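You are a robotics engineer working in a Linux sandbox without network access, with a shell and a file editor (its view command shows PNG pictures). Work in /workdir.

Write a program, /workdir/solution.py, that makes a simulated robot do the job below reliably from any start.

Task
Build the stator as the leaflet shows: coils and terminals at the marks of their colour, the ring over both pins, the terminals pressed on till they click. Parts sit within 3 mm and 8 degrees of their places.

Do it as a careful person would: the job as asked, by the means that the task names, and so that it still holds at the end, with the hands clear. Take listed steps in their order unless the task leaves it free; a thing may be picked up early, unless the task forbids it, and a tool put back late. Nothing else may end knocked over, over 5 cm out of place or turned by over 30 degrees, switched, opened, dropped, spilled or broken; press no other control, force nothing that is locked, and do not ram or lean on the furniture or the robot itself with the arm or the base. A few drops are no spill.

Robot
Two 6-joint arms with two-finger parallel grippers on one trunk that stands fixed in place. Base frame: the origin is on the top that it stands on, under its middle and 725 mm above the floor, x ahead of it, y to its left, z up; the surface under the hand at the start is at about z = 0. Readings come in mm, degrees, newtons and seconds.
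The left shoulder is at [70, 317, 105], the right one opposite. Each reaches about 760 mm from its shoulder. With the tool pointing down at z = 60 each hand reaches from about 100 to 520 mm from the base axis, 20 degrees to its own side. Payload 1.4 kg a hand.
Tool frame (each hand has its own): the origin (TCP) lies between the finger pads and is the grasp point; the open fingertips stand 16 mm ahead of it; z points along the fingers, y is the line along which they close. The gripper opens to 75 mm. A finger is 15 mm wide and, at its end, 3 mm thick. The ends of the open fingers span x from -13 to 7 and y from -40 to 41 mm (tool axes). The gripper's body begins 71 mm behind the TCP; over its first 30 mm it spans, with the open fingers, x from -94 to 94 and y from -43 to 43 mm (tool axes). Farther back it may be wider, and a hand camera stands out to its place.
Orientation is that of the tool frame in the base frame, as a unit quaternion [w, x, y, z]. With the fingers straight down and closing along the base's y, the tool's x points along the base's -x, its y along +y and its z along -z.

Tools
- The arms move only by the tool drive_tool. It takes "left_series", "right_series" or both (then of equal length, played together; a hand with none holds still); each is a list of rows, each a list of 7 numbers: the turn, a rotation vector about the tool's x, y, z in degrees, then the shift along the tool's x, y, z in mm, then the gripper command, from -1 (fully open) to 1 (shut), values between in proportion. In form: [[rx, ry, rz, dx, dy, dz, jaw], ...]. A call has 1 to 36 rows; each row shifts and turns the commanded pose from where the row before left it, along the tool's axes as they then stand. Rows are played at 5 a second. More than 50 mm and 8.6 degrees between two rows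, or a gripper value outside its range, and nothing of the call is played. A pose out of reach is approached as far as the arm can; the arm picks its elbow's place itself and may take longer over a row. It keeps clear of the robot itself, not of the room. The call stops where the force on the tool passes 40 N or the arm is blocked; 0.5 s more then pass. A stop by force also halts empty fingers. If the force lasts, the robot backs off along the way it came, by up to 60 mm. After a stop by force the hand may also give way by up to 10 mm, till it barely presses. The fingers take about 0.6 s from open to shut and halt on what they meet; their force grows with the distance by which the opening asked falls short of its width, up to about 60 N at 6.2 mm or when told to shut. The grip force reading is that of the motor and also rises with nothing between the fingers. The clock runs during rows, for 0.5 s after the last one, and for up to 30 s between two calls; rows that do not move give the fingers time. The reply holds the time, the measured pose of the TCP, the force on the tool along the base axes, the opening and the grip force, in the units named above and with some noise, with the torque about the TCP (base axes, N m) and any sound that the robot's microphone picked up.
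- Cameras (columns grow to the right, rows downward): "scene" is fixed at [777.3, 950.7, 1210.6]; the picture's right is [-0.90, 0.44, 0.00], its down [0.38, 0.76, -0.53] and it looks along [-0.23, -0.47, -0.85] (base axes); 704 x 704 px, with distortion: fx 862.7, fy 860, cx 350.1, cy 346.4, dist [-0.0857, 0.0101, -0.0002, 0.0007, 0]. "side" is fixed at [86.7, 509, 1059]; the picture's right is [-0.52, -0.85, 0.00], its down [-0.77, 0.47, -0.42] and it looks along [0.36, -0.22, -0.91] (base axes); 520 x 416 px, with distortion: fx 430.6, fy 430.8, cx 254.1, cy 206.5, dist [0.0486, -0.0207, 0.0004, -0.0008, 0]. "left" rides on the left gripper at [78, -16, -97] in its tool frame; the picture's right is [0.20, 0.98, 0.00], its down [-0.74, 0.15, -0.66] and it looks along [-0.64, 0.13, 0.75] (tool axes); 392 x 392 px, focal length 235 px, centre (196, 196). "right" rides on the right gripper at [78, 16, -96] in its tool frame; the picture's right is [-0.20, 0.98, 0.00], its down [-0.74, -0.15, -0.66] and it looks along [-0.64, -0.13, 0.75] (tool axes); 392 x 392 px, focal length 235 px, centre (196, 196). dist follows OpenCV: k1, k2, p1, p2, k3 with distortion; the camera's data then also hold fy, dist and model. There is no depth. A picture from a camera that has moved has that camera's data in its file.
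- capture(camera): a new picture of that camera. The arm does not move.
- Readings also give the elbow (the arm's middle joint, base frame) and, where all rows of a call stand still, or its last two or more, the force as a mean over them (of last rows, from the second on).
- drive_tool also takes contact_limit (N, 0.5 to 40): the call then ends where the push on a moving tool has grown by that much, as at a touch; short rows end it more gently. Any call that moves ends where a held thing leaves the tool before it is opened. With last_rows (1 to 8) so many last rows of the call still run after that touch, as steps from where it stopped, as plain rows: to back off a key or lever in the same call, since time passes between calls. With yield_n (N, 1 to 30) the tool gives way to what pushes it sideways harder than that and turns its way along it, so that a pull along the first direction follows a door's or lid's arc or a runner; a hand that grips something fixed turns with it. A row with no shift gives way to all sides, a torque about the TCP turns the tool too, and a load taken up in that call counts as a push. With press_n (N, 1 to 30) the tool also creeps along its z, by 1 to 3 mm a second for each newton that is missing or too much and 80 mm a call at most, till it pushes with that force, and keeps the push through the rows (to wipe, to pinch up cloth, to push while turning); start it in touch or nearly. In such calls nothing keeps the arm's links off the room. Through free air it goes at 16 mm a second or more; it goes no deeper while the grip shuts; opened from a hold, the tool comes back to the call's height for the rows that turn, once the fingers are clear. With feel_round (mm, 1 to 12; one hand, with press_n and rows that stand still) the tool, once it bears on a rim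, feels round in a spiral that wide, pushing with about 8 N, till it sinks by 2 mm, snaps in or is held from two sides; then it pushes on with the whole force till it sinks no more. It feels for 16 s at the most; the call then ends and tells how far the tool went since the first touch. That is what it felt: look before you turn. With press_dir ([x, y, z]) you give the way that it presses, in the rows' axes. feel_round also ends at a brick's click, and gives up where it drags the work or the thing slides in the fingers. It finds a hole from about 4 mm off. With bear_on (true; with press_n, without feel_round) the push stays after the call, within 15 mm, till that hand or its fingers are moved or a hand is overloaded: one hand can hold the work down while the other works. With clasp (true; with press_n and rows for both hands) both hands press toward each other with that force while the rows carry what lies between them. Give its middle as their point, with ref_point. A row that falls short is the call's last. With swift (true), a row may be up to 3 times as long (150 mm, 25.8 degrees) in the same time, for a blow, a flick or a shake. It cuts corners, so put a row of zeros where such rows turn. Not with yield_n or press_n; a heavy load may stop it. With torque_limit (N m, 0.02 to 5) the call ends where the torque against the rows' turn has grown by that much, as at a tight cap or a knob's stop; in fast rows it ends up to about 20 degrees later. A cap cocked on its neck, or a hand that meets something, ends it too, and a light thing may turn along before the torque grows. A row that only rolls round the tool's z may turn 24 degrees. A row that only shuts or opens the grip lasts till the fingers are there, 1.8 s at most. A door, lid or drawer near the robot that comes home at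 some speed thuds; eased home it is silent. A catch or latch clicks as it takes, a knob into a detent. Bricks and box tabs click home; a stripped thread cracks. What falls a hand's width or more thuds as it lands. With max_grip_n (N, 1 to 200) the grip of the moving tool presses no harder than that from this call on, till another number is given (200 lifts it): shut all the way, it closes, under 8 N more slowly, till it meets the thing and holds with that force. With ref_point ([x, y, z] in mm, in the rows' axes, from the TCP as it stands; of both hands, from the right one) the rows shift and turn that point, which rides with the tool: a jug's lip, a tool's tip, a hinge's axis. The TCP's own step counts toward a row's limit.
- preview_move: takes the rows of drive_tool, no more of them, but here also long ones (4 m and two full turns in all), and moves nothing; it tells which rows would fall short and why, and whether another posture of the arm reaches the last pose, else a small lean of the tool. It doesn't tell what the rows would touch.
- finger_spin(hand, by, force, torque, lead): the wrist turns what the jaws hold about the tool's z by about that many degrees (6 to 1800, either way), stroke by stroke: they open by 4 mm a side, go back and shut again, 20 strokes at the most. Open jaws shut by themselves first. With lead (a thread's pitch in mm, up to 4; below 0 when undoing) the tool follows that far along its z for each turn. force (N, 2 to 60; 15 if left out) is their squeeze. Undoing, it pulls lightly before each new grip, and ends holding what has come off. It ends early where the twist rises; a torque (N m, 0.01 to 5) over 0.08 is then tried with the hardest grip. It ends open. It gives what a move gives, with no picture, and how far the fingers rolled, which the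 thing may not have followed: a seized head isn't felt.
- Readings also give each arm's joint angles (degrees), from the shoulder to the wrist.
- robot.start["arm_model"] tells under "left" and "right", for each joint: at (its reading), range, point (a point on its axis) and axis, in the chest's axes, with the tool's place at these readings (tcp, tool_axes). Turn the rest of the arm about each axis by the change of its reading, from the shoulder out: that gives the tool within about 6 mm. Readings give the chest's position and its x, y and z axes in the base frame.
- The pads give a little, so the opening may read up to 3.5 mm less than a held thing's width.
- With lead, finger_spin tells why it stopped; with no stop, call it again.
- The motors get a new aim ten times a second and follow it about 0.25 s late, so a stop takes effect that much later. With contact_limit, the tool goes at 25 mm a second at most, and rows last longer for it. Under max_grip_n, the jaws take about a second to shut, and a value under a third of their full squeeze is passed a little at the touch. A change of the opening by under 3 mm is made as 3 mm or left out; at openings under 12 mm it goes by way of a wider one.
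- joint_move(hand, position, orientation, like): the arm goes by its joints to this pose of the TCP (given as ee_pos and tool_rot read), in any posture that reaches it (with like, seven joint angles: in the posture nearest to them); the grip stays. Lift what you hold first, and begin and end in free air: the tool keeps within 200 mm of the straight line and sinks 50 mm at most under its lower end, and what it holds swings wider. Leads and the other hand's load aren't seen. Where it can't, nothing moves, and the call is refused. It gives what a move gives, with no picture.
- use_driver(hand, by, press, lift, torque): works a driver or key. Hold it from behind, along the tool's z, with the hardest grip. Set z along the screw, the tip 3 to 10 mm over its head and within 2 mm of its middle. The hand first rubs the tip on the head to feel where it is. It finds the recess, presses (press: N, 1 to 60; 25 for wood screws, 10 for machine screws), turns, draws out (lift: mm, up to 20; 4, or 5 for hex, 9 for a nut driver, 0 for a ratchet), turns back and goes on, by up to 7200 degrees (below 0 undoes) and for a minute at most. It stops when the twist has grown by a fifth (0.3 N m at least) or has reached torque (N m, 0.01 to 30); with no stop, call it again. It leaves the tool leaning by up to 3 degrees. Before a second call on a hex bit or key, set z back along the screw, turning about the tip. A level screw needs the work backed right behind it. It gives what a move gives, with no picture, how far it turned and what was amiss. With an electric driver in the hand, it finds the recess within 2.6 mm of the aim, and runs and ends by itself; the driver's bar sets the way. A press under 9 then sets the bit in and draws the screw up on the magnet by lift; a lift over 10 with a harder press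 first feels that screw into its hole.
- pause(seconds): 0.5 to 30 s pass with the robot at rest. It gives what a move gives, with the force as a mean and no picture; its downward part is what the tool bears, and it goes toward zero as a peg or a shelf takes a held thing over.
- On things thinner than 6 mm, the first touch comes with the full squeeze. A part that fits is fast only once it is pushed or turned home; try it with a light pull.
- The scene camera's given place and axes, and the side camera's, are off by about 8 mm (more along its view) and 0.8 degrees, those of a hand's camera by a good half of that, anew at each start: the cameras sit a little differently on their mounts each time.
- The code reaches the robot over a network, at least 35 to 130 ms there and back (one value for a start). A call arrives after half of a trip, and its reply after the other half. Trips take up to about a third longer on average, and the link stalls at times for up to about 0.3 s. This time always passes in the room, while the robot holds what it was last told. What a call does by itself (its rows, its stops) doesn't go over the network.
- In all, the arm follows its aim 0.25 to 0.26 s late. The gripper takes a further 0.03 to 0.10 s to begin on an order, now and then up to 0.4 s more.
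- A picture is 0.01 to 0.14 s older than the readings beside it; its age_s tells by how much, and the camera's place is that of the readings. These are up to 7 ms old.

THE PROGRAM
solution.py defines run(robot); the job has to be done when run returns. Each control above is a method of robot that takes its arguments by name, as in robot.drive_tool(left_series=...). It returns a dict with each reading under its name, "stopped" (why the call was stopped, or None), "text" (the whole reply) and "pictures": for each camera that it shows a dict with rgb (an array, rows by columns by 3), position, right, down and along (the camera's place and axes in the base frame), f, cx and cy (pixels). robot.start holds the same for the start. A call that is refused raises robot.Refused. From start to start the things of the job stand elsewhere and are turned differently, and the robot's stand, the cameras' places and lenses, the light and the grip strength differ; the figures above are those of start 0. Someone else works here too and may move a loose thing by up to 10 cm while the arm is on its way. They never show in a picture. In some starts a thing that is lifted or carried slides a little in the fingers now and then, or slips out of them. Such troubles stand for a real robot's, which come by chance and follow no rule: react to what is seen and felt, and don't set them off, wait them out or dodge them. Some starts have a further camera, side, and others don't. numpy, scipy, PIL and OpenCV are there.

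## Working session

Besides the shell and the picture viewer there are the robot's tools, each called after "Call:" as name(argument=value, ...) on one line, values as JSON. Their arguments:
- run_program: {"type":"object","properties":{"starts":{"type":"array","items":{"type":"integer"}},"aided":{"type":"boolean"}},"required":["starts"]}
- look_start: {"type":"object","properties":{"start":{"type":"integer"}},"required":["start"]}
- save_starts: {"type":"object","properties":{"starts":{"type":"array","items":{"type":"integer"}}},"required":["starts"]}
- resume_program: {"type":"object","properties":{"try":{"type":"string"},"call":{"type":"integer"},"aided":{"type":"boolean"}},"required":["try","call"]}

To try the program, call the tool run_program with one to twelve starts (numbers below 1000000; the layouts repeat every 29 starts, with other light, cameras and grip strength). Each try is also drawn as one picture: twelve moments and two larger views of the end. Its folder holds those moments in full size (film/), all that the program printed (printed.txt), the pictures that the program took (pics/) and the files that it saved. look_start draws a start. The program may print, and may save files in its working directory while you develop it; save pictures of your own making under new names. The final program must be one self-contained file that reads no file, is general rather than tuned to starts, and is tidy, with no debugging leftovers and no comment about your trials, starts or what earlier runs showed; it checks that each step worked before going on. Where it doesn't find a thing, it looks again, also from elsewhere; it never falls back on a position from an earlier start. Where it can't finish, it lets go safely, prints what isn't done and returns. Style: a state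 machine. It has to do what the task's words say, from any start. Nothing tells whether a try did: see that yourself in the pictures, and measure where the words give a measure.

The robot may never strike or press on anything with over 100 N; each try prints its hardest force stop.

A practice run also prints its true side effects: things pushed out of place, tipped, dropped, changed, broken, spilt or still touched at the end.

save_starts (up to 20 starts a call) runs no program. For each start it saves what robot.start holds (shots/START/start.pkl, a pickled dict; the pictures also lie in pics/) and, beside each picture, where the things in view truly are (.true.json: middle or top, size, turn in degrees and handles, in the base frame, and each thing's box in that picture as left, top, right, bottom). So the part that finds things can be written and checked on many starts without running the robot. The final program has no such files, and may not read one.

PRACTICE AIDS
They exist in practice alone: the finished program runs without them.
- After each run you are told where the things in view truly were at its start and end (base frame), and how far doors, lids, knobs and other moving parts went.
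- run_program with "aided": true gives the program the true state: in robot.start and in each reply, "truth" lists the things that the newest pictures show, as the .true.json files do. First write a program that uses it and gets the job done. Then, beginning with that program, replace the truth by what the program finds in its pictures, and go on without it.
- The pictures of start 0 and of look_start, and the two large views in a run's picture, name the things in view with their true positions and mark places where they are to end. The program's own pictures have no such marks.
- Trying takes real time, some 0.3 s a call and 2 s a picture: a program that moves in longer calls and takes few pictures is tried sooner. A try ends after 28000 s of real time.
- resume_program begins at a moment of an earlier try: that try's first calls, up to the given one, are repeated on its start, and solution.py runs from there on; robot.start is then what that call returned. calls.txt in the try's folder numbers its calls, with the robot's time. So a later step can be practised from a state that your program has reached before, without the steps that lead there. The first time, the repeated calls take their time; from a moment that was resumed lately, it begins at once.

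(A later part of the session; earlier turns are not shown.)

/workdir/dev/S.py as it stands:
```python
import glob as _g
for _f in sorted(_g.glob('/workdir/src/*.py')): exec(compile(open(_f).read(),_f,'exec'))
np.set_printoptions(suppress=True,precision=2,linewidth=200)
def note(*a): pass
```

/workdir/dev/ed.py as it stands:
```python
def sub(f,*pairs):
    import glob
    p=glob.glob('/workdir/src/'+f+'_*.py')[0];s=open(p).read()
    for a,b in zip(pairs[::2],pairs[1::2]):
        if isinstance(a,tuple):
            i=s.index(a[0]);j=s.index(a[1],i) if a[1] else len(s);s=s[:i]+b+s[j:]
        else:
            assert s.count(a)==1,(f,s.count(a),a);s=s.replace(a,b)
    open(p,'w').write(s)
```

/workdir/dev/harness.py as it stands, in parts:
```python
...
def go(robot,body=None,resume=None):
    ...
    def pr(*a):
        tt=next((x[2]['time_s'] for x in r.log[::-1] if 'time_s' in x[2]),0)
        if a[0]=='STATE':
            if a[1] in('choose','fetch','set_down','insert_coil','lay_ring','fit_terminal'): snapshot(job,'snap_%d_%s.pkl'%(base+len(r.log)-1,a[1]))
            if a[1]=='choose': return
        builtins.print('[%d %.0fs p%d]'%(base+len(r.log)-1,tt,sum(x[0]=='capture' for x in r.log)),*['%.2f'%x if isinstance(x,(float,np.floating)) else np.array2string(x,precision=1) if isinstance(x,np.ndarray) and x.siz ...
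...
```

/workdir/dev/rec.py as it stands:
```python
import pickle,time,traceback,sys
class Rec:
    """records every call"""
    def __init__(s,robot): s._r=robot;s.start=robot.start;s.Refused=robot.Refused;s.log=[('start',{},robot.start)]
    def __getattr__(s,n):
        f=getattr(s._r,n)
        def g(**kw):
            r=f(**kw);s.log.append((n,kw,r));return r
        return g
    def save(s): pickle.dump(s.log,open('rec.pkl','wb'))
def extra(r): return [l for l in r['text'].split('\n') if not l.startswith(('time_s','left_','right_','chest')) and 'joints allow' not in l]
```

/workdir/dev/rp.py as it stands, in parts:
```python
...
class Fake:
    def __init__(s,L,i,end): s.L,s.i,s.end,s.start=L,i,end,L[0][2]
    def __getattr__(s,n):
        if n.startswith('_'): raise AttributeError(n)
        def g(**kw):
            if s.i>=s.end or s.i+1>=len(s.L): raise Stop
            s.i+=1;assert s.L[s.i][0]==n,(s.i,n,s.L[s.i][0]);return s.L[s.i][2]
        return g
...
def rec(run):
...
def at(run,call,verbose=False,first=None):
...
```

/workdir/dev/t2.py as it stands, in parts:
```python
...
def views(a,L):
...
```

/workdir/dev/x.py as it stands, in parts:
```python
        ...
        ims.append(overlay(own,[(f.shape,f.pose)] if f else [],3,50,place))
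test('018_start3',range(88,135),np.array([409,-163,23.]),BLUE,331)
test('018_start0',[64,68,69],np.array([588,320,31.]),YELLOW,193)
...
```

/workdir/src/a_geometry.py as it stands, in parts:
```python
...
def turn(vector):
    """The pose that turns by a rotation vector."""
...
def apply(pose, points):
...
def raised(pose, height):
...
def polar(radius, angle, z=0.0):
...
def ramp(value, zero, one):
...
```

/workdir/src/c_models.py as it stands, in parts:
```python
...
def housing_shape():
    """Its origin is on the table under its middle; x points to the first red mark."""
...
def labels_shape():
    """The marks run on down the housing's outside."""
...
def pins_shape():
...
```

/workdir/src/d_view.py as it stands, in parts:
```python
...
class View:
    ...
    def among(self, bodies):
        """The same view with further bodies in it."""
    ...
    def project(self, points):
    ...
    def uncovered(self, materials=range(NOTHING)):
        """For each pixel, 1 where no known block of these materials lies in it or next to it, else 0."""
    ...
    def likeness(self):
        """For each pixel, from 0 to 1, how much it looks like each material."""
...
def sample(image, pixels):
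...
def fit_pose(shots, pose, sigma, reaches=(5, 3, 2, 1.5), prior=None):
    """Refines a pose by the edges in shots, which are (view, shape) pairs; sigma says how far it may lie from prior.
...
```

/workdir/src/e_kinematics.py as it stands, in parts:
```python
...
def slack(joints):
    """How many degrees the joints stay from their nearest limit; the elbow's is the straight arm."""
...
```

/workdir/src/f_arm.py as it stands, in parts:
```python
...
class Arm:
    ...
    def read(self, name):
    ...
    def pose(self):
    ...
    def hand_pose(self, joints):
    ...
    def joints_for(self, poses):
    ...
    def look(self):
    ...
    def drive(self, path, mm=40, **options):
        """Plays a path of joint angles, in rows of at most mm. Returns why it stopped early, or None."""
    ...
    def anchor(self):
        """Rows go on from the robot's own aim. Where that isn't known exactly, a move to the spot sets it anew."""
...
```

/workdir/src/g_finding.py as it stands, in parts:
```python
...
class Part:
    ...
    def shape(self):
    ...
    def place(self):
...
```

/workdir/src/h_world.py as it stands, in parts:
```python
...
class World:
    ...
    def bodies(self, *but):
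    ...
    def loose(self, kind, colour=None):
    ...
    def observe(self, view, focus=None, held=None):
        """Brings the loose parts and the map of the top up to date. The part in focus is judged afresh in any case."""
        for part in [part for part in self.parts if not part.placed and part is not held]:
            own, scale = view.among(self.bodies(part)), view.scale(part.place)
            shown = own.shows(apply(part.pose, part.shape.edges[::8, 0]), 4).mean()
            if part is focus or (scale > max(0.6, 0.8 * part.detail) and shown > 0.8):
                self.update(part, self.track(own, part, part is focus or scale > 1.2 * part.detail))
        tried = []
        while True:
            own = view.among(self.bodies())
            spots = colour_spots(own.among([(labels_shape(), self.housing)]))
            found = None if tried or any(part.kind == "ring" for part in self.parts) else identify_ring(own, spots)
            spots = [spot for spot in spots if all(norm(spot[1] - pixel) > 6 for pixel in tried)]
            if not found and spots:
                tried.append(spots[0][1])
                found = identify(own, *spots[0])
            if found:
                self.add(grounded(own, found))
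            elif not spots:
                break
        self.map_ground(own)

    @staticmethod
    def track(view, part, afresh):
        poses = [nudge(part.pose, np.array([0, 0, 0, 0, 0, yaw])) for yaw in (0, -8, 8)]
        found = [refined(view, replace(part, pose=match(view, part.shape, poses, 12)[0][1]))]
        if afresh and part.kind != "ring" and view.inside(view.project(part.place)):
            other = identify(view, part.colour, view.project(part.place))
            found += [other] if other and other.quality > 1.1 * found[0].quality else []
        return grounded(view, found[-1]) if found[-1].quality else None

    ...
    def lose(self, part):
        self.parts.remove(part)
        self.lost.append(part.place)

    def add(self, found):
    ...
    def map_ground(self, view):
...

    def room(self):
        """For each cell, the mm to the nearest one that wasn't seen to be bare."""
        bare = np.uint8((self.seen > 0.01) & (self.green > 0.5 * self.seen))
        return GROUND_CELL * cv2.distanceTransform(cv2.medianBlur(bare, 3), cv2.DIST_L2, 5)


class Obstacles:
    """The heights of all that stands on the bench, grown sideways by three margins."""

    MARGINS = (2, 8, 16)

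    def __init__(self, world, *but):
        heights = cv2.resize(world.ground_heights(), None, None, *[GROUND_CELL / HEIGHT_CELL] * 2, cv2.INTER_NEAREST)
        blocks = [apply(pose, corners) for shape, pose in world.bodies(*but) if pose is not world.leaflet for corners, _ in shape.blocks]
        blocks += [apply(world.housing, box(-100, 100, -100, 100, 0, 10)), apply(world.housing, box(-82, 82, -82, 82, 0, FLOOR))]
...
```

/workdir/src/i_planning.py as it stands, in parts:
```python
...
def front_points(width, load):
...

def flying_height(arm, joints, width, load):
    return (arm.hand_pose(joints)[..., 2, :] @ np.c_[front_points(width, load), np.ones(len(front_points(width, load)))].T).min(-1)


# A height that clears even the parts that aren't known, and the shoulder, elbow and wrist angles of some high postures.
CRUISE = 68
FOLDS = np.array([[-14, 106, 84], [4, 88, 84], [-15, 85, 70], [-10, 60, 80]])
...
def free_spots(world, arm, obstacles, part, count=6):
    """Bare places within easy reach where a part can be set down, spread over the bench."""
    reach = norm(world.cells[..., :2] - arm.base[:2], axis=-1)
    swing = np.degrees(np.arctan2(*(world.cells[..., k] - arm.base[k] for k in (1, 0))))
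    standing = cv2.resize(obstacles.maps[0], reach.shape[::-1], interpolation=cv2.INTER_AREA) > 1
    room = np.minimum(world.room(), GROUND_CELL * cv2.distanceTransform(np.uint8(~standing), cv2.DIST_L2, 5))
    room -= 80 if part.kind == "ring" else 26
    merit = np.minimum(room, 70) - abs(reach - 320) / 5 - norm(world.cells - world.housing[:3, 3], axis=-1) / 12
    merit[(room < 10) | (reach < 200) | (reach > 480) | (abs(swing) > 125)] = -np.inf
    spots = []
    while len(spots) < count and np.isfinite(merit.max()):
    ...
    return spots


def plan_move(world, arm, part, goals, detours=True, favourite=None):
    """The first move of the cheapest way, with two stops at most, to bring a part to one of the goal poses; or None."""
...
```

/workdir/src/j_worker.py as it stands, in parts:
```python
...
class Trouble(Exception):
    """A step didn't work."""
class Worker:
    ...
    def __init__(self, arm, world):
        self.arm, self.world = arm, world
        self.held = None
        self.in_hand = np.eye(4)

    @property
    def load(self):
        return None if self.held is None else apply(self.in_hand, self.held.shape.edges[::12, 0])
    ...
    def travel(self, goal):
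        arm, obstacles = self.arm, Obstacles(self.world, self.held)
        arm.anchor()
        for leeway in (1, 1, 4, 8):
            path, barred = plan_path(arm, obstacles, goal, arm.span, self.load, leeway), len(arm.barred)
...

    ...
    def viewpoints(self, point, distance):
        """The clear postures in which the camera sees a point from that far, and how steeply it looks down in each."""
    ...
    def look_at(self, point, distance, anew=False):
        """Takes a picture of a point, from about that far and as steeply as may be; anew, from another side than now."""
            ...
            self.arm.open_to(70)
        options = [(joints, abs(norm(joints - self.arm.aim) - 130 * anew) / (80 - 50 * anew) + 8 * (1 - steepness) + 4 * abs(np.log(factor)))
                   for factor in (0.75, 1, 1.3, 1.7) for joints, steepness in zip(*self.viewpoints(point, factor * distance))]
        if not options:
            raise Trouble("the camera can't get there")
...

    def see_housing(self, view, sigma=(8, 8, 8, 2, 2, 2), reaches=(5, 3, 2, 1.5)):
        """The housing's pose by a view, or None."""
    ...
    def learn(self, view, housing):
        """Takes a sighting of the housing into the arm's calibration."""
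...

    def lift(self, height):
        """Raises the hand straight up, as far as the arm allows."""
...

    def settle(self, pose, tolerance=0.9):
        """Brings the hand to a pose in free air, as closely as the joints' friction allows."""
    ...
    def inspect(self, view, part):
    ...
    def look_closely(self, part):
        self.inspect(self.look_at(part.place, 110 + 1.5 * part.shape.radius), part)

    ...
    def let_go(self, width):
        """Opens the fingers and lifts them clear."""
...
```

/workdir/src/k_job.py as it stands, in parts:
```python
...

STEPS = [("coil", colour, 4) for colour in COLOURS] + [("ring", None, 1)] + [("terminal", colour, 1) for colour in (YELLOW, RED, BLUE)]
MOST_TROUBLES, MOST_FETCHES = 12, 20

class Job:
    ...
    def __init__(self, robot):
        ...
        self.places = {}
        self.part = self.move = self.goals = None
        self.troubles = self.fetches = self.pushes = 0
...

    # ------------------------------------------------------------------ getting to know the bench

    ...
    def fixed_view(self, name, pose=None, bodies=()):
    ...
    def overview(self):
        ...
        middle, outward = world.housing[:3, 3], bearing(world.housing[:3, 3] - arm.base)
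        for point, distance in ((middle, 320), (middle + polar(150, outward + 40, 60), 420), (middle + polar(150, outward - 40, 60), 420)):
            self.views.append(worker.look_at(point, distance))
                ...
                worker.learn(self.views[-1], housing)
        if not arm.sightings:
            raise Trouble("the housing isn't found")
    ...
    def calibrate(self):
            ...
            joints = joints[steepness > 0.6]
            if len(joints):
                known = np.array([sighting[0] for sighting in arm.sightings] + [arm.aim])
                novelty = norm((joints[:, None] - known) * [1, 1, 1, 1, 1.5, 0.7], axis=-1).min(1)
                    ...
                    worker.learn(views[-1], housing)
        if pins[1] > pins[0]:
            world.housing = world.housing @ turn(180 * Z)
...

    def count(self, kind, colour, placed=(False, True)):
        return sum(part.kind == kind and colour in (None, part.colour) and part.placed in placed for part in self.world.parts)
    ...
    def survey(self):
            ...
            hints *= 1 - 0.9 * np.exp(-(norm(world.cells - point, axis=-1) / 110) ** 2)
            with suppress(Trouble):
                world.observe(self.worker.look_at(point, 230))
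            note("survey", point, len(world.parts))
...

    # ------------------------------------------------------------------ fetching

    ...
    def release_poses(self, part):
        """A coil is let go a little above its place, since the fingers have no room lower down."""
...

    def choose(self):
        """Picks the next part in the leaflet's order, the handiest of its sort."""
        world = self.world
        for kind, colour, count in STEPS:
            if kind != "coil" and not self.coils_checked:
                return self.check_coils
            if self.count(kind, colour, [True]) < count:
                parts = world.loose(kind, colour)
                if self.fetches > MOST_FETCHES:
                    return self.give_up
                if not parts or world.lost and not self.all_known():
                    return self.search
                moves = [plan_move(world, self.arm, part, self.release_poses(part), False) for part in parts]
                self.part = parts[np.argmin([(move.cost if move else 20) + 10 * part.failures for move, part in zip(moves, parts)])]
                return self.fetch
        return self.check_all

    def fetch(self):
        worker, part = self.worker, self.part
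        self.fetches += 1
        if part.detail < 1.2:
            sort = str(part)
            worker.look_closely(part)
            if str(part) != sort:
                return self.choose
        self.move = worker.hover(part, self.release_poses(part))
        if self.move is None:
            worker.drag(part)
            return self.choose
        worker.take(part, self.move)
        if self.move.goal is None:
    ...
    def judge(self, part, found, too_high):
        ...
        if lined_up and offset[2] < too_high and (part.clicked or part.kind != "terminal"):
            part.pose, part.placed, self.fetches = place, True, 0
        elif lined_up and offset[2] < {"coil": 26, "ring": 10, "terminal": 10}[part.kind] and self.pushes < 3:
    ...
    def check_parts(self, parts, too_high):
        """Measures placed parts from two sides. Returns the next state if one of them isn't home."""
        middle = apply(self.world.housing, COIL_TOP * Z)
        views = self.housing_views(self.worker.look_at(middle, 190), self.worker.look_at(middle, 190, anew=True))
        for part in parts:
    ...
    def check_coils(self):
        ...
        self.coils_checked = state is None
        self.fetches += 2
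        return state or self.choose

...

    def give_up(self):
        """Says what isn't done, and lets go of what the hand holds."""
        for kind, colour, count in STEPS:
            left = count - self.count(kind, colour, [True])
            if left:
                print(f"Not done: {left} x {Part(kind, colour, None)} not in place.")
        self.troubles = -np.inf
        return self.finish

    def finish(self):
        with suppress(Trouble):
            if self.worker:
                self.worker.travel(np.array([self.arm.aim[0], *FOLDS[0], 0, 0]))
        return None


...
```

View /workdir/v/a.png

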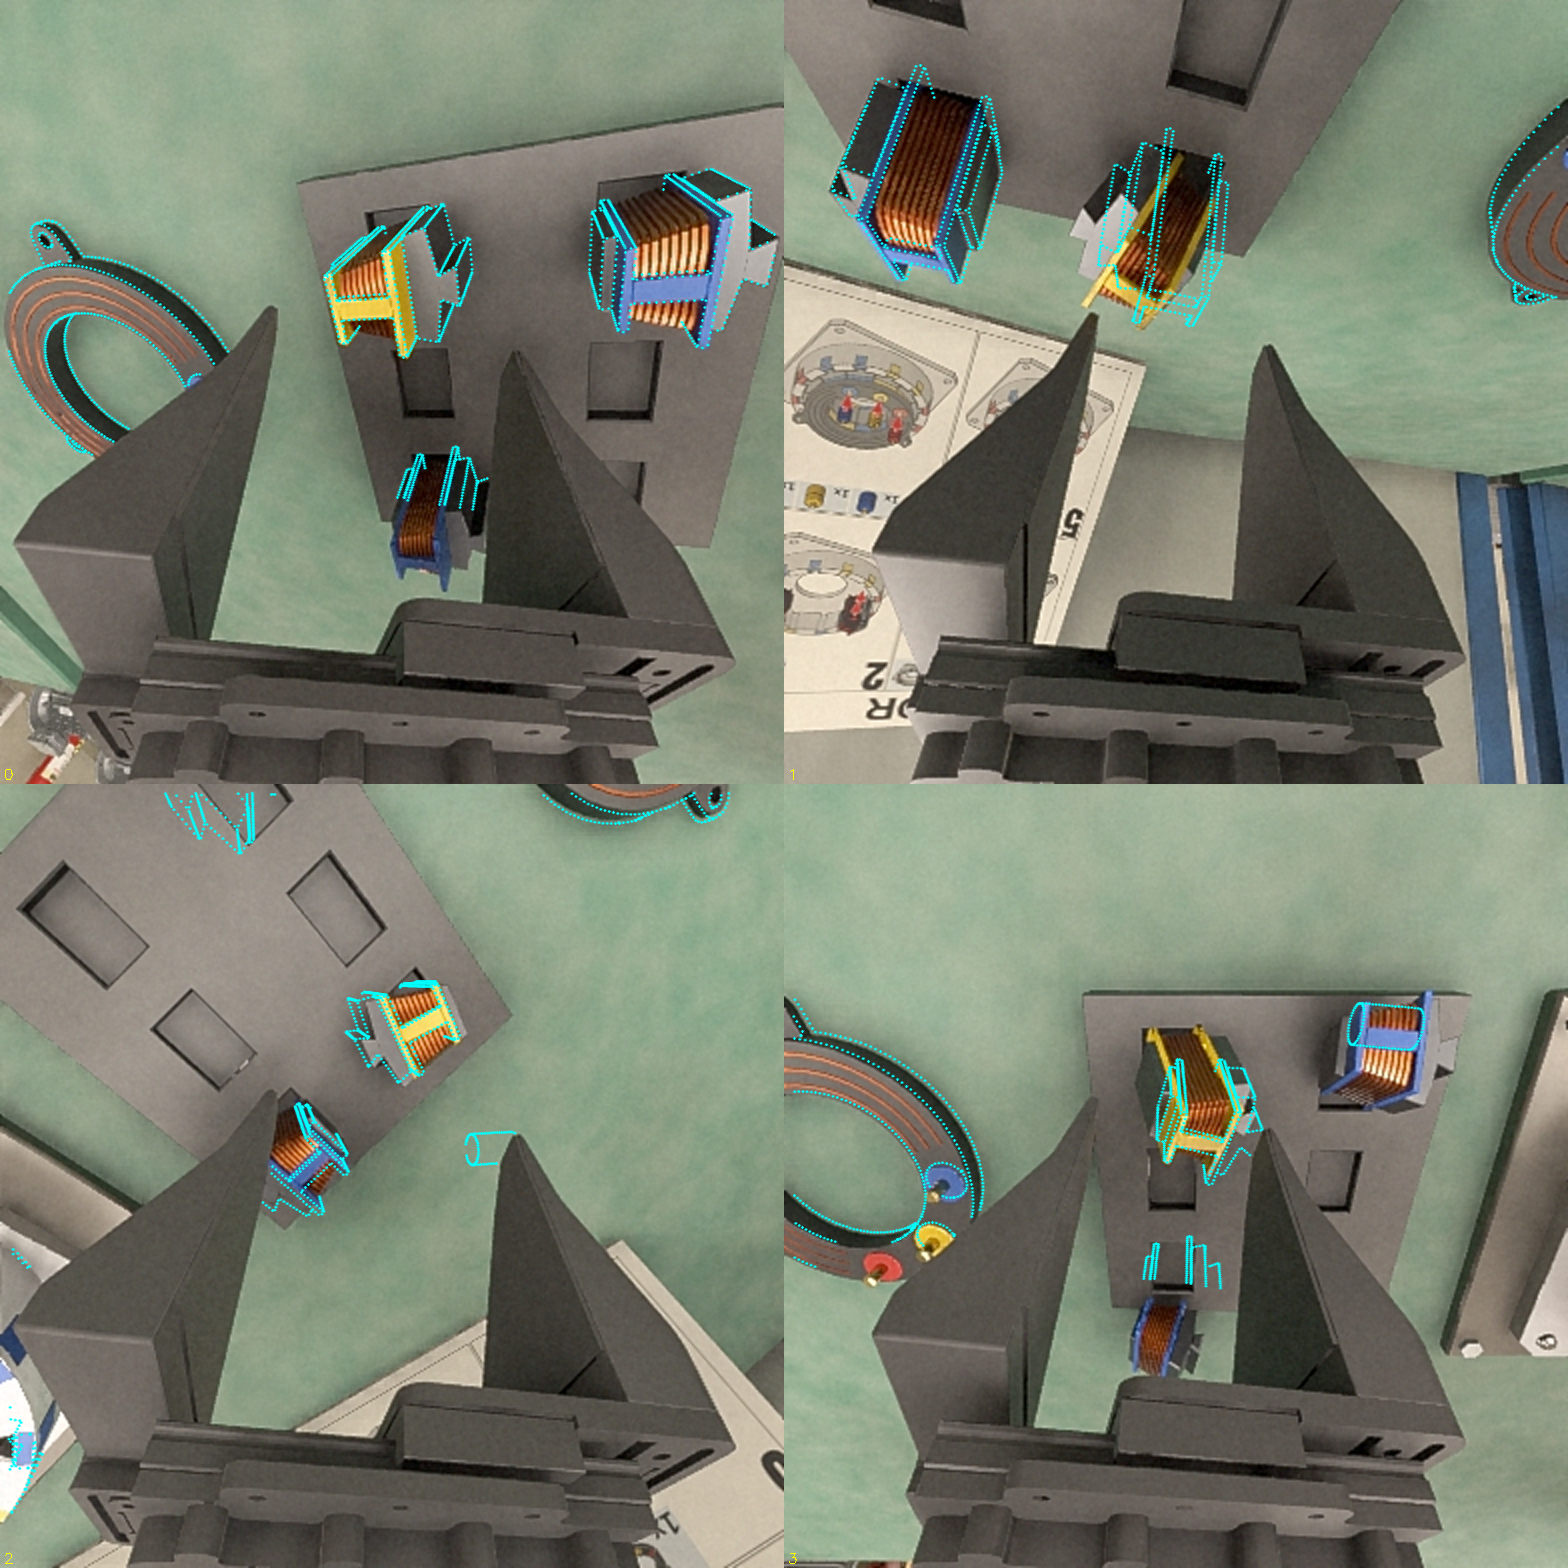

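```bash
cd /workdir/dev; rm -f ../v/a.png; sed -i 's/BLUE,331)/BLUE,332)/' x.py; python3 x.py
```

```text
91 1.4s ('blue coil', array([ 423. , -164.3,   22.8]), array([-0.61, -0.09,  0.79]), 106, np.float64(0.95))
92 1.4s ('blue coil', array([ 422.1, -163.9,   22.6]), array([-0.6 , -0.09,  0.8 ]), 112, np.float64(0.94))
94 1.1s ('blue coil', array([ 423.5, -163.9,   23.3]), array([-0.6 , -0.08,  0.79]), 121, np.float64(1.58))
97 1.2s ('blue coil', array([ 423.8, -165.2,   24.8]), array([-0.59, -0.08,  0.81]), 109, np.float64(1.17))
112 1.4s ('blue coil', array([ 425.6, -164.2,   21.6]), array([-0.6 , -0.09,  0.79]), 71, np.float64(1.2))
130 1.5s ('blue coil', array([ 425.2, -163.5,   22.8]), array([-0.6 , -0.09,  0.8 ]), 73, np.float64(1.21))
64 1.5s ('yellow coil', array([587.2, 317.6,  33.1]), array([-0.33,  0.23,  0.92]), 138, np.float64(1.63))
68 1.5s ('yellow coil', array([587.2, 319.6,  31.2]), array([-0.31,  0.24,  0.92]), 134, np.float64(1.31))
69 1.6s ('yellow coil', array([587.4, 319.9,  34. ]), array([-0.32,  0.23,  0.92]), 145, np.float64(1.41))
```

View /workdir/v/a.png

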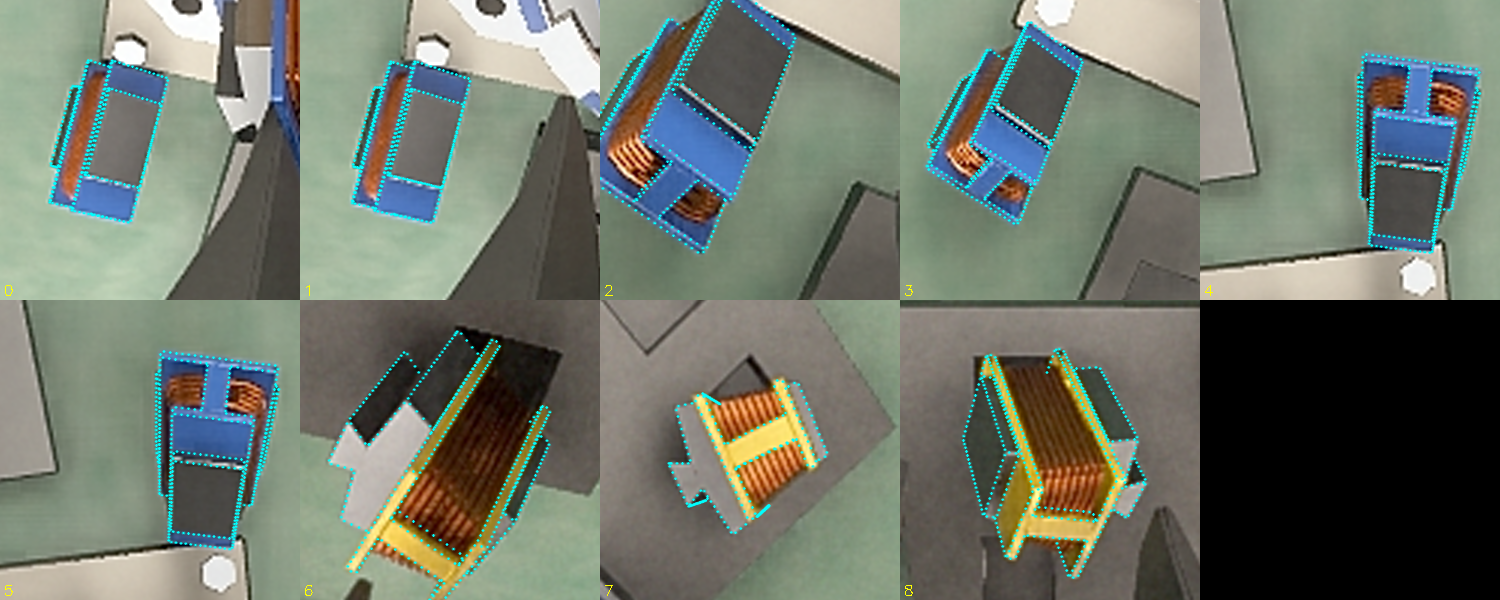

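```bash
cd /workdir/dev; python3 - <<'E'
from ed import sub
sub('h','''        self.map_ground(own)
''','''        self.map_ground(own)
        self.parts = [part for part in self.parts if part.sure or self.on_top(part.place)]
''',
'if afresh and part.kind != "ring" and','if (afresh or not found[0].sure) and part.kind != "ring" and',
'''        self.lost.append(part.place)
''','''        self.lost += [part.place] * part.sure
''',
('    def room(self):','class Obstacles'),'''    def bare(self):
        return cv2.medianBlur(np.uint8((self.seen > 0.01) & (self.green > 0.5 * self.seen)), 3)

    def on_top(self, place):
        """Whether a place lies within the outline of what was seen of the top."""
        bare = np.float32(self.cells[self.bare() > 0, :2])
        return len(bare) > 2 and cv2.pointPolygonTest(cv2.convexHull(bare), place[:2].tolist(), False) >= 0


''')
sub('i','''    room = np.minimum(world.room(), GROUND_CELL * cv2.distanceTransform(np.uint8(~standing), cv2.DIST_L2, 5))
    room -= 80 if part.kind == "ring" else 26
''','''    room = GROUND_CELL * cv2.distanceTransform(world.bare() & ~standing, cv2.DIST_L2, 5) - (80 if part.kind == "ring" else 26)
''',
('def flying_height','# A height'),'''def flying_height(arm, joints, width, load):
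    upward = arm.hand_pose(joints)[..., 2, :]
    return (upward[..., :3] @ front_points(width, load).T).min(-1) + upward[..., 3]


''')
sub('j','''        self.in_hand = np.eye(4)

''','''        self.in_hand = np.eye(4)
        self.chance = np.random.default_rng(0)

''',
'''        arm.anchor()
''','''        if not slack(goal) > -2:
            raise Trouble("a pose is out of reach")
        arm.anchor()
''',
('        options = [(joints, abs(norm','        if not options'),'''        options = []
        for factor in (0.75, 1, 1.25, 1.55, 1.9):
            for joints, steepness in zip(*self.viewpoints(point, factor * distance)):
                way = abs(norm(joints - self.arm.aim) - 130 * anew) / (30 if anew else 80)
                options.append((joints, way + 8 * (1 - steepness) + 4 * abs(np.log(factor)) + self.chance.uniform(0, 0.6)))
''',
('    def lift(self','    def settle'),'''    def lift(self, height, **options):
        """Moves the hand straight up or down, as far as the arm allows."""
        arm = self.arm
        steps = np.linspace(0, height, int(abs(height) / 8) + 2)[1:]
        path = arm.joints_for(np.array([raised(arm.hand_pose(arm.aim), step) for step in steps]))
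        self.drive(list(itertools.takewhile(lambda joints: slack(joints) > -1, path)) or [arm.aim], **options)

''',
'self.inspect(self.look_at(part.place, 110 + 1.5 * part.shape.radius), part)','self.inspect(self.look_at(part.place, 125 + 1.5 * part.shape.radius), part)')
sub('k','MOST_TROUBLES, MOST_FETCHES = 12, 20','PATIENCE = 30',
('        self.part = self.move = self.goals','    # ------------------------------------------------------------------ getting'),'''        self.part = self.move = None
        self.promise = np.ones(self.world.cells.shape[:2])
        self.most_placed = self.effort = self.pushes = 0
        self.coils_checked = False

    def run(self, state=None):
        """The effort counts the steps since the job last got on; where it passes the patience, the job is given up."""
        state = state or self.fold_arms
        while state:
            note("STATE", state.__name__)
            try:
                state = state()
            except (Trouble, self.robot.Refused) as trouble:
                print(f"Trouble: {trouble}.")
                state = self.recover if self.world.leaflet is not None else self.fold_arms
                self.effort += 1 if self.world.leaflet is not None else 12
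                if self.effort > PATIENCE + 4:
                    state = self.give_up

''',
('        for point, distance in ((middle, 320)','        if not arm.sightings'),'''        for point, distance in ((middle, 320), *((middle + polar(150, outward + side, 60), 420) for side in (40, -40))):
            with suppress(Trouble):
                self.views.append(worker.look_at(point, distance))
                housing = worker.see_housing(self.views[-1])
                if housing is not None:
                    worker.learn(self.views[-1], housing)
''',
('            if len(joints):\n                known','        if pins[1]'),'''            if not len(joints):
                continue
            known = np.array([sighting[0] for sighting in arm.sightings] + [arm.aim])
            novelty = norm((joints[:, None] - known) * [1, 1, 1, 1, 1.5, 0.7], axis=-1).min(1)
            with suppress(Trouble):
                worker.travel(joints[(novelty - norm(joints - arm.aim, axis=1) / 8).argmax()])
            views.append(worker.look())
            housing = worker.see_housing(views[-1])
            if housing is not None:
                shots = [(views[-1].among([(housing_shape(), housing)]), pins_shape())]
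                pins += [fit_pose(shots, housing @ turn(yaw * Z), [0.3] * 6, (2,))[1] for yaw in (0, 180)]
                worker.learn(views[-1], housing)
''',
('    def count(self','    # ------------------------------------------------------------------ fetching'),'''    def wanting(self, kind, colour, placed=False):
        """How many parts of a sort aren't yet known for sure, or aren't yet placed."""
        needed = next((step[2] for step in STEPS if step[:2] == (kind, colour)), 0)
        return needed - sum((part.kind, part.colour) == (kind, colour) and (part.placed if placed else part.sure) for part in self.world.parts)

    def all_known(self):
        return all(self.wanting(kind, colour) <= 0 for kind, colour, _ in STEPS)

    def near(self, place, radius):
        return np.exp(-(norm(self.world.cells[..., :2] - place[:2], axis=-1) / radius) ** 2)

    def hints(self):
        """For each cell of the bench, how likely a missing part is there: near where one was lost, or at a speck of colour."""
        world = self.world
        hints = 0.02 * self.near(world.housing[:3, 3], 500)
        for name, (first, _) in self.cameras.items():
            view = self.fixed_view(name, first.pose, world.bodies() + [(labels_shape(), world.housing)])
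            tints = view.likeness[..., :3].sum(-1) * view.uncovered()
            specks = tints * (cv2.dilate(cv2.blur(tints, (41, 41)), np.ones((41, 41))) < 0.4)
            specks, green = (sample(image, view.project(world.cells + 15 * Z)) for image in
                             (cv2.GaussianBlur(specks, (0, 0), 3), cv2.blur(view.likeness[..., TABLE], (5, 5))))
            hints += specks * cv2.erode(cv2.dilate(np.uint8(green > 0.6), np.ones((25, 25))), np.ones((27, 27)))
        hints = hints * self.promise + sum(0.1 * self.near(place, 110) for place in world.lost)
        return hints * ramp(norm(world.cells - self.arm.base, axis=-1), 950, 600) * ramp(norm(world.cells - world.housing[:3, 3], axis=-1), 800, 500)

    def survey(self):
        """Looks wherever the top hasn't been seen well lately, until all parts are known."""
        world = self.world
        hints, fresh = self.hints(), 1
        for _ in range(14):
            if self.all_known():
                break
            doubts = sum(0.2 * self.near(part.place, 30) for part in world.parts if not part.sure)
            merit = cv2.GaussianBlur((hints + doubts) * fresh * ramp(world.detail, 0.9, 0.6), (0, 0), 7)
            point = world.cells.reshape(-1, 3)[merit.argmax()]
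            fresh *= 1 - 0.9 * self.near(point, 110)
            self.promise *= 1 - 0.5 * self.near(point, 110)
            with suppress(Trouble):
                world.observe(self.worker.look_at(point, 230))
            note("survey", point, len(world.parts), sum(part.sure for part in world.parts))
        if self.all_known():
            world.parts = [part for part in world.parts if part.sure]
        world.lost = []
        return self.choose

    def search(self):
        """Starts the survey anew, because a part isn't where it was."""
        self.world.detail[:] = 0
        self.effort += 4
        return self.survey

''',
('    def choose(self)','        self.move = worker.hover'),'''    def choose(self):
        """Picks the next part in the leaflet's order, the handiest of its sort."""
        world = self.world
        placed = sum(part.placed for part in world.parts)
        if placed > self.most_placed:
            self.most_placed, self.effort = placed, 0
        if self.effort > PATIENCE:
            return self.give_up
        for kind, colour, _ in STEPS:
            if kind != "coil" and not self.coils_checked:
                return self.check_coils
            if self.wanting(kind, colour, placed=True) > 0:
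                parts = [part for part in world.loose(kind, colour) if part.sure or part.failures < 2]
                if not parts or world.lost and not self.all_known():
                    return self.search
                moves = [plan_move(world, self.arm, part, self.release_poses(part), False) for part in parts]
                costs = [(move.cost if move else 20) + 10 * part.failures + 50 * (not part.sure) for move, part in zip(moves, parts)]
                self.part = parts[np.argmin(costs)]
                return self.fetch
        return self.check_all

    def fetch(self):
        worker, part = self.worker, self.part
        self.effort += 1
        if part.detail < 1 or not part.sure:
            sort = str(part)
            worker.look_closely(part)
            if str(part) != sort:
                return self.choose
''',
'[("ring", None, 1)]','[("ring", RED, 1)]',
'part.pose, part.placed, self.fetches = place, True, 0','part.pose, part.placed, part.sure = place, True, True',
'''        self.fetches += 2
''','',
'''        middle = apply(self.world.housing, COIL_TOP * Z)
''','''        self.effort += 3
        middle = apply(self.world.housing, COIL_TOP * Z)
''',
('    def give_up(self)','    def finish'),'''    def give_up(self):
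        """Sets down what the hand still holds, and says what isn't done."""
        worker = self.worker
        with suppress(Trouble, self.robot.Refused):
            if worker and worker.held:
                worker.lift(-3 - flying_height(self.arm, self.arm.aim, self.arm.span, worker.load), contact_limit=5)
                worker.let_go(self.arm.width + 10)
        for kind, colour, _ in STEPS:
            if self.wanting(kind, colour, placed=True) > 0:
                print(f"Not done: {self.wanting(kind, colour, placed=True)} x {Part(kind, colour, None)} not in place.")
        if not any(self.wanting(kind, colour, placed=True) for kind, colour, _ in STEPS):
            print("Not done: the last look doesn't show all parts to be home.")
        return self.finish

''','''        with suppress(Trouble):
            if self.worker:''','''        with suppress(Trouble, self.robot.Refused):
            if self.worker:''')
E
python3 - <<'E'
import re
s=open('/workdir/dev/rp.py').read()
s=s.replace("    def __getattr__(s,n):\n        if n.startswith('_')","    Refused=type('R',(Exception,),{})\n    def __getattr__(s,n):\n        if n.startswith('_')")
open('/workdir/dev/rp.py','w').write(s)
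s=open('/workdir/dev/rec.py').read()
s=s.replace("r=f(**kw);s.log.append((n,kw,r));return r","r=f(**kw);s.log.append((n,kw,r if n!='preview_move' else {'text':r['text']}));return r")
open('/workdir/dev/rec.py','w').write(s)
E
cat > /workdir/solution.py <<'E'
import sys;sys.path.insert(0,'/workdir/dev')
from harness import *
def body(job,pr):
    s=job.fold_arms
    while s!=job.choose: s=s()
    for p in job.world.parts: pr('PART',p,p.place,p.pose[2,:3],p.quality/p.detail,p.detail,p.sure)
def run(robot): go(robot,body)
E
grep -n "preview" ../runs/019*/calls.txt | head -2; wc -l ../runs/019*/calls.txt
```

```text
21:21 39.7 s preview_move
22:22 39.7 s preview_move
230 ../runs/019_start3/calls.txt
```

```bash
cat > /workdir/solution.py <<'E'
import sys;sys.path.insert(0,'/workdir/dev')
from harness import *
def run(robot): go(robot)
E
cd /workdir/dev; cat > st.py <<'E'
"""st.py RUN : short account of each start"""
import sys,glob,re
for d in sorted(glob.glob(f'/workdir/runs/{sys.argv[1]}*')) if len(sys.argv)==2 else [x for a in sys.argv[1:] for x in glob.glob(f'/workdir/runs/{a}*')]:
    try: T=open(d+'/log.txt').read()
    except OSError: continue
    L=T.splitlines();c=lambda k:sum(k in l for l in L)
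    print('==',d.split('/')[-1],L[-1][:70],'| fetch',c('STATE fetch'),'set_down',c('STATE set_down'),'drag',c('raked'),'felt',c('] felt'),'surveys',c('] survey'),'push',c('STATE push_home'),'barred',c('barred'))
    for l in L:
        if re.search(r'PRINT|Error|passed its limit|blocked|out of reach',l): print('  ',l[:150].replace('PRINT ','').replace('STOPPED ',''))
E
(for i in $(seq 1 40); do sleep 20; free -m | sed -n 2p; pgrep -fc python; done > /tmp/mem.txt 2>&1 &) ; echo
```

```text
(no output)
```

Call:
run_program(starts=[0,3,1,7])

```text
start 0: the program ran to its end; ended at 147 s after 100 calls; force stops 0; side effects: none; picture: runs/020_start0/film.png
truly, at the start (base frame, mm): red coil middle [561.0, 357.0, 31.0], turned -138.0 degrees; red coil middle [329.0, 60.0, 26.0], turned 68.0 degrees; yellow coil middle [508.0, 310.0, 31.0], turned -138.0 degrees; yellow coil middle [236.0, 152.0, 26.0], turned -135.0 degrees; blue coil middle [527.0, 394.0, 31.0], turned -138.0 degrees; blue coil middle [235.0, -16.0, 26.0], turned -165.0 degrees; red coil middle [103.0, 109.0, 31.0], turned -136.0 degrees; red coil middle [356.0, 447.0, 26.0], turned 112.0 degrees; yellow coil middle [137.0, 73.0, 31.0], turned -136.0 degrees; yellow coil middle [594.0, 319.0, 31.0], turned -138.0 degrees; blue coil middle [188.0, 121.0, 31.0], turned -136.0 degrees; blue coil middle [542.0, 273.0, 31.0], turned -138.0 degrees; connection ring middle [679.0, 470.0, 13.0], turned -90.0 degrees; red terminal middle [186.0, -57.0, 8.0], turned -178.0 degrees; yellow terminal middle [108.0, -88.0, 8.0], turned -98.0 degrees; blue terminal middle [341.0, -110.0, 8.0], turned -56.0 degrees
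truly, at the end (base frame, mm): red coil middle [561.0, 357.0, 31.0], turned -138.0 degrees; red coil middle [329.0, 60.0, 26.0], turned 68.0 degrees; yellow coil middle [508.0, 310.0, 31.0], turned -138.0 degrees; yellow coil middle [236.0, 152.0, 26.0], turned -135.0 degrees; blue coil middle [527.0, 394.0, 31.0], turned -138.0 degrees; blue coil middle [235.0, -16.0, 26.0], turned -165.0 degrees; red coil middle [331.0, 160.0, 46.0], turned -135.0 degrees; red coil middle [355.0, 447.0, 26.0], turned 112.0 degrees; yellow coil middle [137.0, 73.0, 31.0], turned -136.0 degrees; yellow coil middle [594.0, 319.0, 31.0], turned -138.0 degrees; blue coil middle [188.0, 121.0, 31.0], turned -136.0 degrees; blue coil middle [542.0, 273.0, 31.0], turned -138.0 degrees; connection ring middle [679.0, 470.0, 13.0], turned -90.0 degrees; red terminal middle [186.0, -57.0, 8.0], turned -178.0 degrees; yellow terminal middle [108.0, -88.0, 8.0], turned -98.0 degrees; blue terminal middle [341.0, -110.0, 8.0], turned -56.0 degrees

start 3: the program ran to its end; ended at 97 s after 52 calls; force stops 0; side effects: none; picture: runs/020_start3/film.png
truly, at the start (base frame, mm): red coil middle [281.0, -66.0, 31.0], turned -88.0 degrees; red coil middle [386.0, -473.0, 31.0], turned -76.0 degrees; yellow coil middle [283.0, -136.0, 31.0], turned -88.0 degrees; yellow coil middle [290.0, -498.0, 31.0], turned -76.0 degrees; blue coil middle [231.0, -67.0, 31.0], turned -88.0 degrees; blue coil middle [404.0, -541.0, 31.0], turned -76.0 degrees; red coil middle [151.0, -456.0, 26.0], turned -168.0 degrees; red coil middle [233.0, -137.0, 31.0], turned -88.0 degrees; yellow coil middle [355.0, -554.0, 31.0], turned -76.0 degrees; yellow coil middle [427.0,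 -44.0, 26.0], turned 89.0 degrees; blue coil middle [338.0, -486.0, 31.0], turned -76.0 degrees; blue coil middle [426.0, -151.0, 26.0], turned 1.0 degrees; connection ring middle [363.0, 209.0, 13.0], turned -81.0 degrees; red terminal middle [63.0, -544.0, 8.0], turned -1.0 degrees; yellow terminal middle [339.0, -717.0, 8.0], turned 30.0 degrees; blue terminal middle [403.0, -659.0, 8.0], turned 11.0 degrees
truly, at the end (base frame, mm): red coil middle [281.0, -66.0, 31.0], turned -88.0 degrees; red coil middle [386.0, -473.0, 31.0], turned -76.0 degrees; yellow coil middle [283.0, -136.0, 31.0], turned -88.0 degrees; yellow coil middle [290.0, -498.0, 31.0], turned -76.0 degrees; blue coil middle [231.0, -67.0, 31.0], turned -88.0 degrees; blue coil middle [404.0, -541.0, 31.0], turned -76.0 degrees; red coil middle [151.0, -456.0, 26.0], turned -168.0 degrees; red coil middle [233.0, -137.0, 31.0], turned -88.0 degrees; yellow coil middle [355.0, -554.0, 31.0], turned -76.0 degrees; yellow coil middle [427.0, -44.0, 26.0], turned 89.0 degrees; blue coil middle [338.0, -486.0, 31.0], turned -76.0 degrees; blue coil middle [426.0, -151.0, 26.0], turned 1.0 degrees; connection ring middle [363.0, 209.0, 13.0], turned -81.0 degrees; red terminal middle [63.0, -544.0, 8.0], turned -1.0 degrees; yellow terminal middle [339.0, -717.0, 8.0], turned 30.0 degrees; blue terminal middle [403.0, -659.0, 8.0], turned 11.0 degrees

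start 1: the program ran to its end; ended at 78 s after 46 calls; force stops 0; side effects: none; picture: runs/020_start1/film.png
truly, at the start (base frame, mm): red coil middle [606.0, 327.0, 31.0], turned -143.0 degrees; red coil middle [326.0, 46.0, 26.0], turned 81.0 degrees; yellow coil middle [425.0, 374.0, 18.0], turned -101.0 degrees; yellow coil middle [162.0, 134.0, 31.0], turned -137.0 degrees; blue coil middle [576.0, 366.0, 31.0], turned -143.0 degrees; blue coil middle [305.0, -61.0, 26.0], turned 76.0 degrees; red coil middle [111.0, 86.0, 31.0], turned -137.0 degrees; red coil middle [280.0, 380.0, 26.0], turned -35.0 degrees; yellow coil middle [146.0, 50.0, 31.0], turned -137.0 degrees; yellow coil middle [636.0, 287.0, 31.0], turned -143.0 degrees; blue coil middle [197.0, 98.0, 31.0], turned -137.0 degrees; blue coil middle [581.0, 244.0, 31.0], turned -143.0 degrees; connection ring middle [725.0, 479.0, 13.0], turned 76.0 degrees; red terminal middle [27.0, 127.0, 8.0], turned 119.0 degrees; yellow terminal middle [147.0, -48.0, 8.0], turned 169.0 degrees; blue terminal middle [283.0, -161.0, 8.0], turned 118.0 degrees
truly, at the end (base frame, mm): red coil middle [606.0, 327.0, 31.0], turned -143.0 degrees; red coil middle [326.0, 46.0, 26.0], turned 81.0 degrees; yellow coil middle [425.0, 374.0, 18.0], turned -101.0 degrees; yellow coil middle [162.0, 134.0, 31.0], turned -137.0 degrees; blue coil middle [576.0, 366.0, 31.0], turned -143.0 degrees; blue coil middle [305.0, -61.0, 26.0], turned 76.0 degrees; red coil middle [111.0, 86.0, 31.0], turned -137.0 degrees; red coil middle [280.0, 380.0, 26.0], turned -35.0 degrees; yellow coil middle [146.0, 50.0, 31.0], turned -137.0 degrees; yellow coil middle [636.0, 287.0, 31.0], turned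 -143.0 degrees; blue coil middle [197.0, 98.0, 31.0], turned -137.0 degrees; blue coil middle [581.0, 244.0, 31.0], turned -143.0 degrees; connection ring middle [725.0, 479.0, 13.0], turned 76.0 degrees; red terminal middle [27.0, 127.0, 8.0], turned 119.0 degrees; yellow terminal middle [147.0, -48.0, 8.0], turned 169.0 degrees; blue terminal middle [283.0, -161.0, 8.0], turned 118.0 degrees

start 7: the program ran to its end; ended at 69 s after 40 calls; force stops 0; side effects: none; picture: runs/020_start7/film.png
truly, at the start (base frame, mm): red coil middle [185.0, -57.0, 31.0], turned -90.0 degrees; red coil middle [345.0, -362.0, 26.0], turned 128.0 degrees; yellow coil middle [174.0, -177.0, 27.0], turned 173.0 degrees; yellow coil middle [52.0, -509.0, 18.0], turned 155.0 degrees; blue coil middle [87.0, 9.0, 26.0], turned 156.0 degrees; blue coil middle [398.0, -525.0, 26.0], turned -21.0 degrees; red coil middle [48.0, -466.0, 26.0], turned 106.0 degrees; red coil middle [93.0, -147.0, 27.0], turned 38.0 degrees; yellow coil middle [185.0, -548.0, 31.0], turned -90.0 degrees; yellow coil middle [346.0, -39.0, 26.0], turned 85.0 degrees; blue coil middle [185.0, -478.0, 31.0], turned -90.0 degrees; blue coil middle [306.0, -154.0, 26.0], turned -178.0 degrees; connection ring middle [197.0, 166.0, 13.0], turned -56.0 degrees; red terminal middle [11.0, -530.0, 8.0], turned -8.0 degrees; yellow terminal middle [151.0, -728.0, 8.0], turned -74.0 degrees; blue terminal middle [342.0, -672.0, 8.0], turned 44.0 degrees
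truly, at the end (base frame, mm): red coil middle [185.0, -57.0, 31.0], turned -90.0 degrees; red coil middle [345.0, -362.0, 26.0], turned 128.0 degrees; yellow coil middle [174.0, -177.0, 27.0], turned 173.0 degrees; yellow coil middle [52.0, -509.0, 18.0], turned 155.0 degrees; blue coil middle [87.0, 9.0, 26.0], turned 156.0 degrees; blue coil middle [398.0, -525.0, 26.0], turned -21.0 degrees; red coil middle [48.0, -466.0, 26.0], turned 106.0 degrees; red coil middle [93.0, -147.0, 27.0], turned 38.0 degrees; yellow coil middle [185.0, -548.0, 31.0], turned -90.0 degrees; yellow coil middle [346.0, -39.0, 26.0], turned 85.0 degrees; blue coil middle [185.0, -478.0, 31.0], turned -90.0 degrees; blue coil middle [306.0, -154.0, 26.0], turned -178.0 degrees; connection ring middle [197.0, 166.0, 13.0], turned -56.0 degrees; red terminal middle [11.0, -530.0, 8.0], turned -8.0 degrees; yellow terminal middle [151.0, -728.0, 8.0], turned -74.0 degrees; blue terminal middle [342.0, -672.0, 8.0], turned 44.0 degrees
```

```bash
cd /workdir/dev; python3 st.py 020; sed -n '19,22p' /tmp/mem.txt
```

```text
== 020_start0 [100 147s p26] end real 140 cpu 45 | fetch 2 set_down 0 drag 0 felt 0 surveys 4 push 0 barred 0
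   TypeError: can't multiply sequence by non-int of type 'numpy.bool'
== 020_start1 [46 78s p16] end real 96 cpu 34 | fetch 0 set_down 0 drag 0 felt 0 surveys 0 push 0 barred 0
   TypeError: can't multiply sequence by non-int of type 'numpy.bool'
== 020_start3 [52 96s p18] end real 103 cpu 39 | fetch 0 set_down 0 drag 0 felt 0 surveys 1 push 0 barred 0
   TypeError: can't multiply sequence by non-int of type 'numpy.bool'
== 020_start7 [40 69s p14] end real 86 cpu 31 | fetch 0 set_down 0 drag 0 felt 0 surveys 0 push 0 barred 0
   TypeError: can't multiply sequence by non-int of type 'numpy.bool'
```

```bash
cd /workdir/dev; python3 - <<'E'
from ed import sub
sub('h','        self.lost += [part.place] * part.sure\n','        if part.sure:\n            self.lost.append(part.place)\n')
E
python3 - <<'E'
from rp import *
for r in ('020_start1','020_start7','020_start3'):
    j=at(r,999,first=0) if 0 else at(r,len(rec(r))-1);print(r,len(j.world.parts),sum(p.sure for p in j.world.parts),[(str(p),p.place.round(),round(p.quality/p.detail),round(p.detail,1)) for p in j.world.parts if not p.sure])
E
pip list 2>/dev/null | grep -i -E "flake|lint|pycode"
```

```text
020_start1 15 12 [('yellow coil', array([417., 371.,  18.]), 24, np.float64(0.7)), ('yellow coil', array([147., 130.,  26.]), 33, np.float64(0.7)), ('blue coil', array([292., -52.,  26.]), 29, np.float64(0.5))]
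020_start7 13 10 [('yellow coil', array([333., -67.,  34.]), 43, np.float64(0.6)), ('red coil', array([  95., -158.,   27.]), 37, np.float64(1.1)), ('yellow coil', array([  43., -512.,   18.]), 12, np.float64(0.8))]
020_start3 15 13 [('blue coil', array([ 423., -542.,   26.]), 28, np.float64(0.6)), ('red terminal', array([  87., -542.,    8.]), 29, np.float64(0.6))]
```

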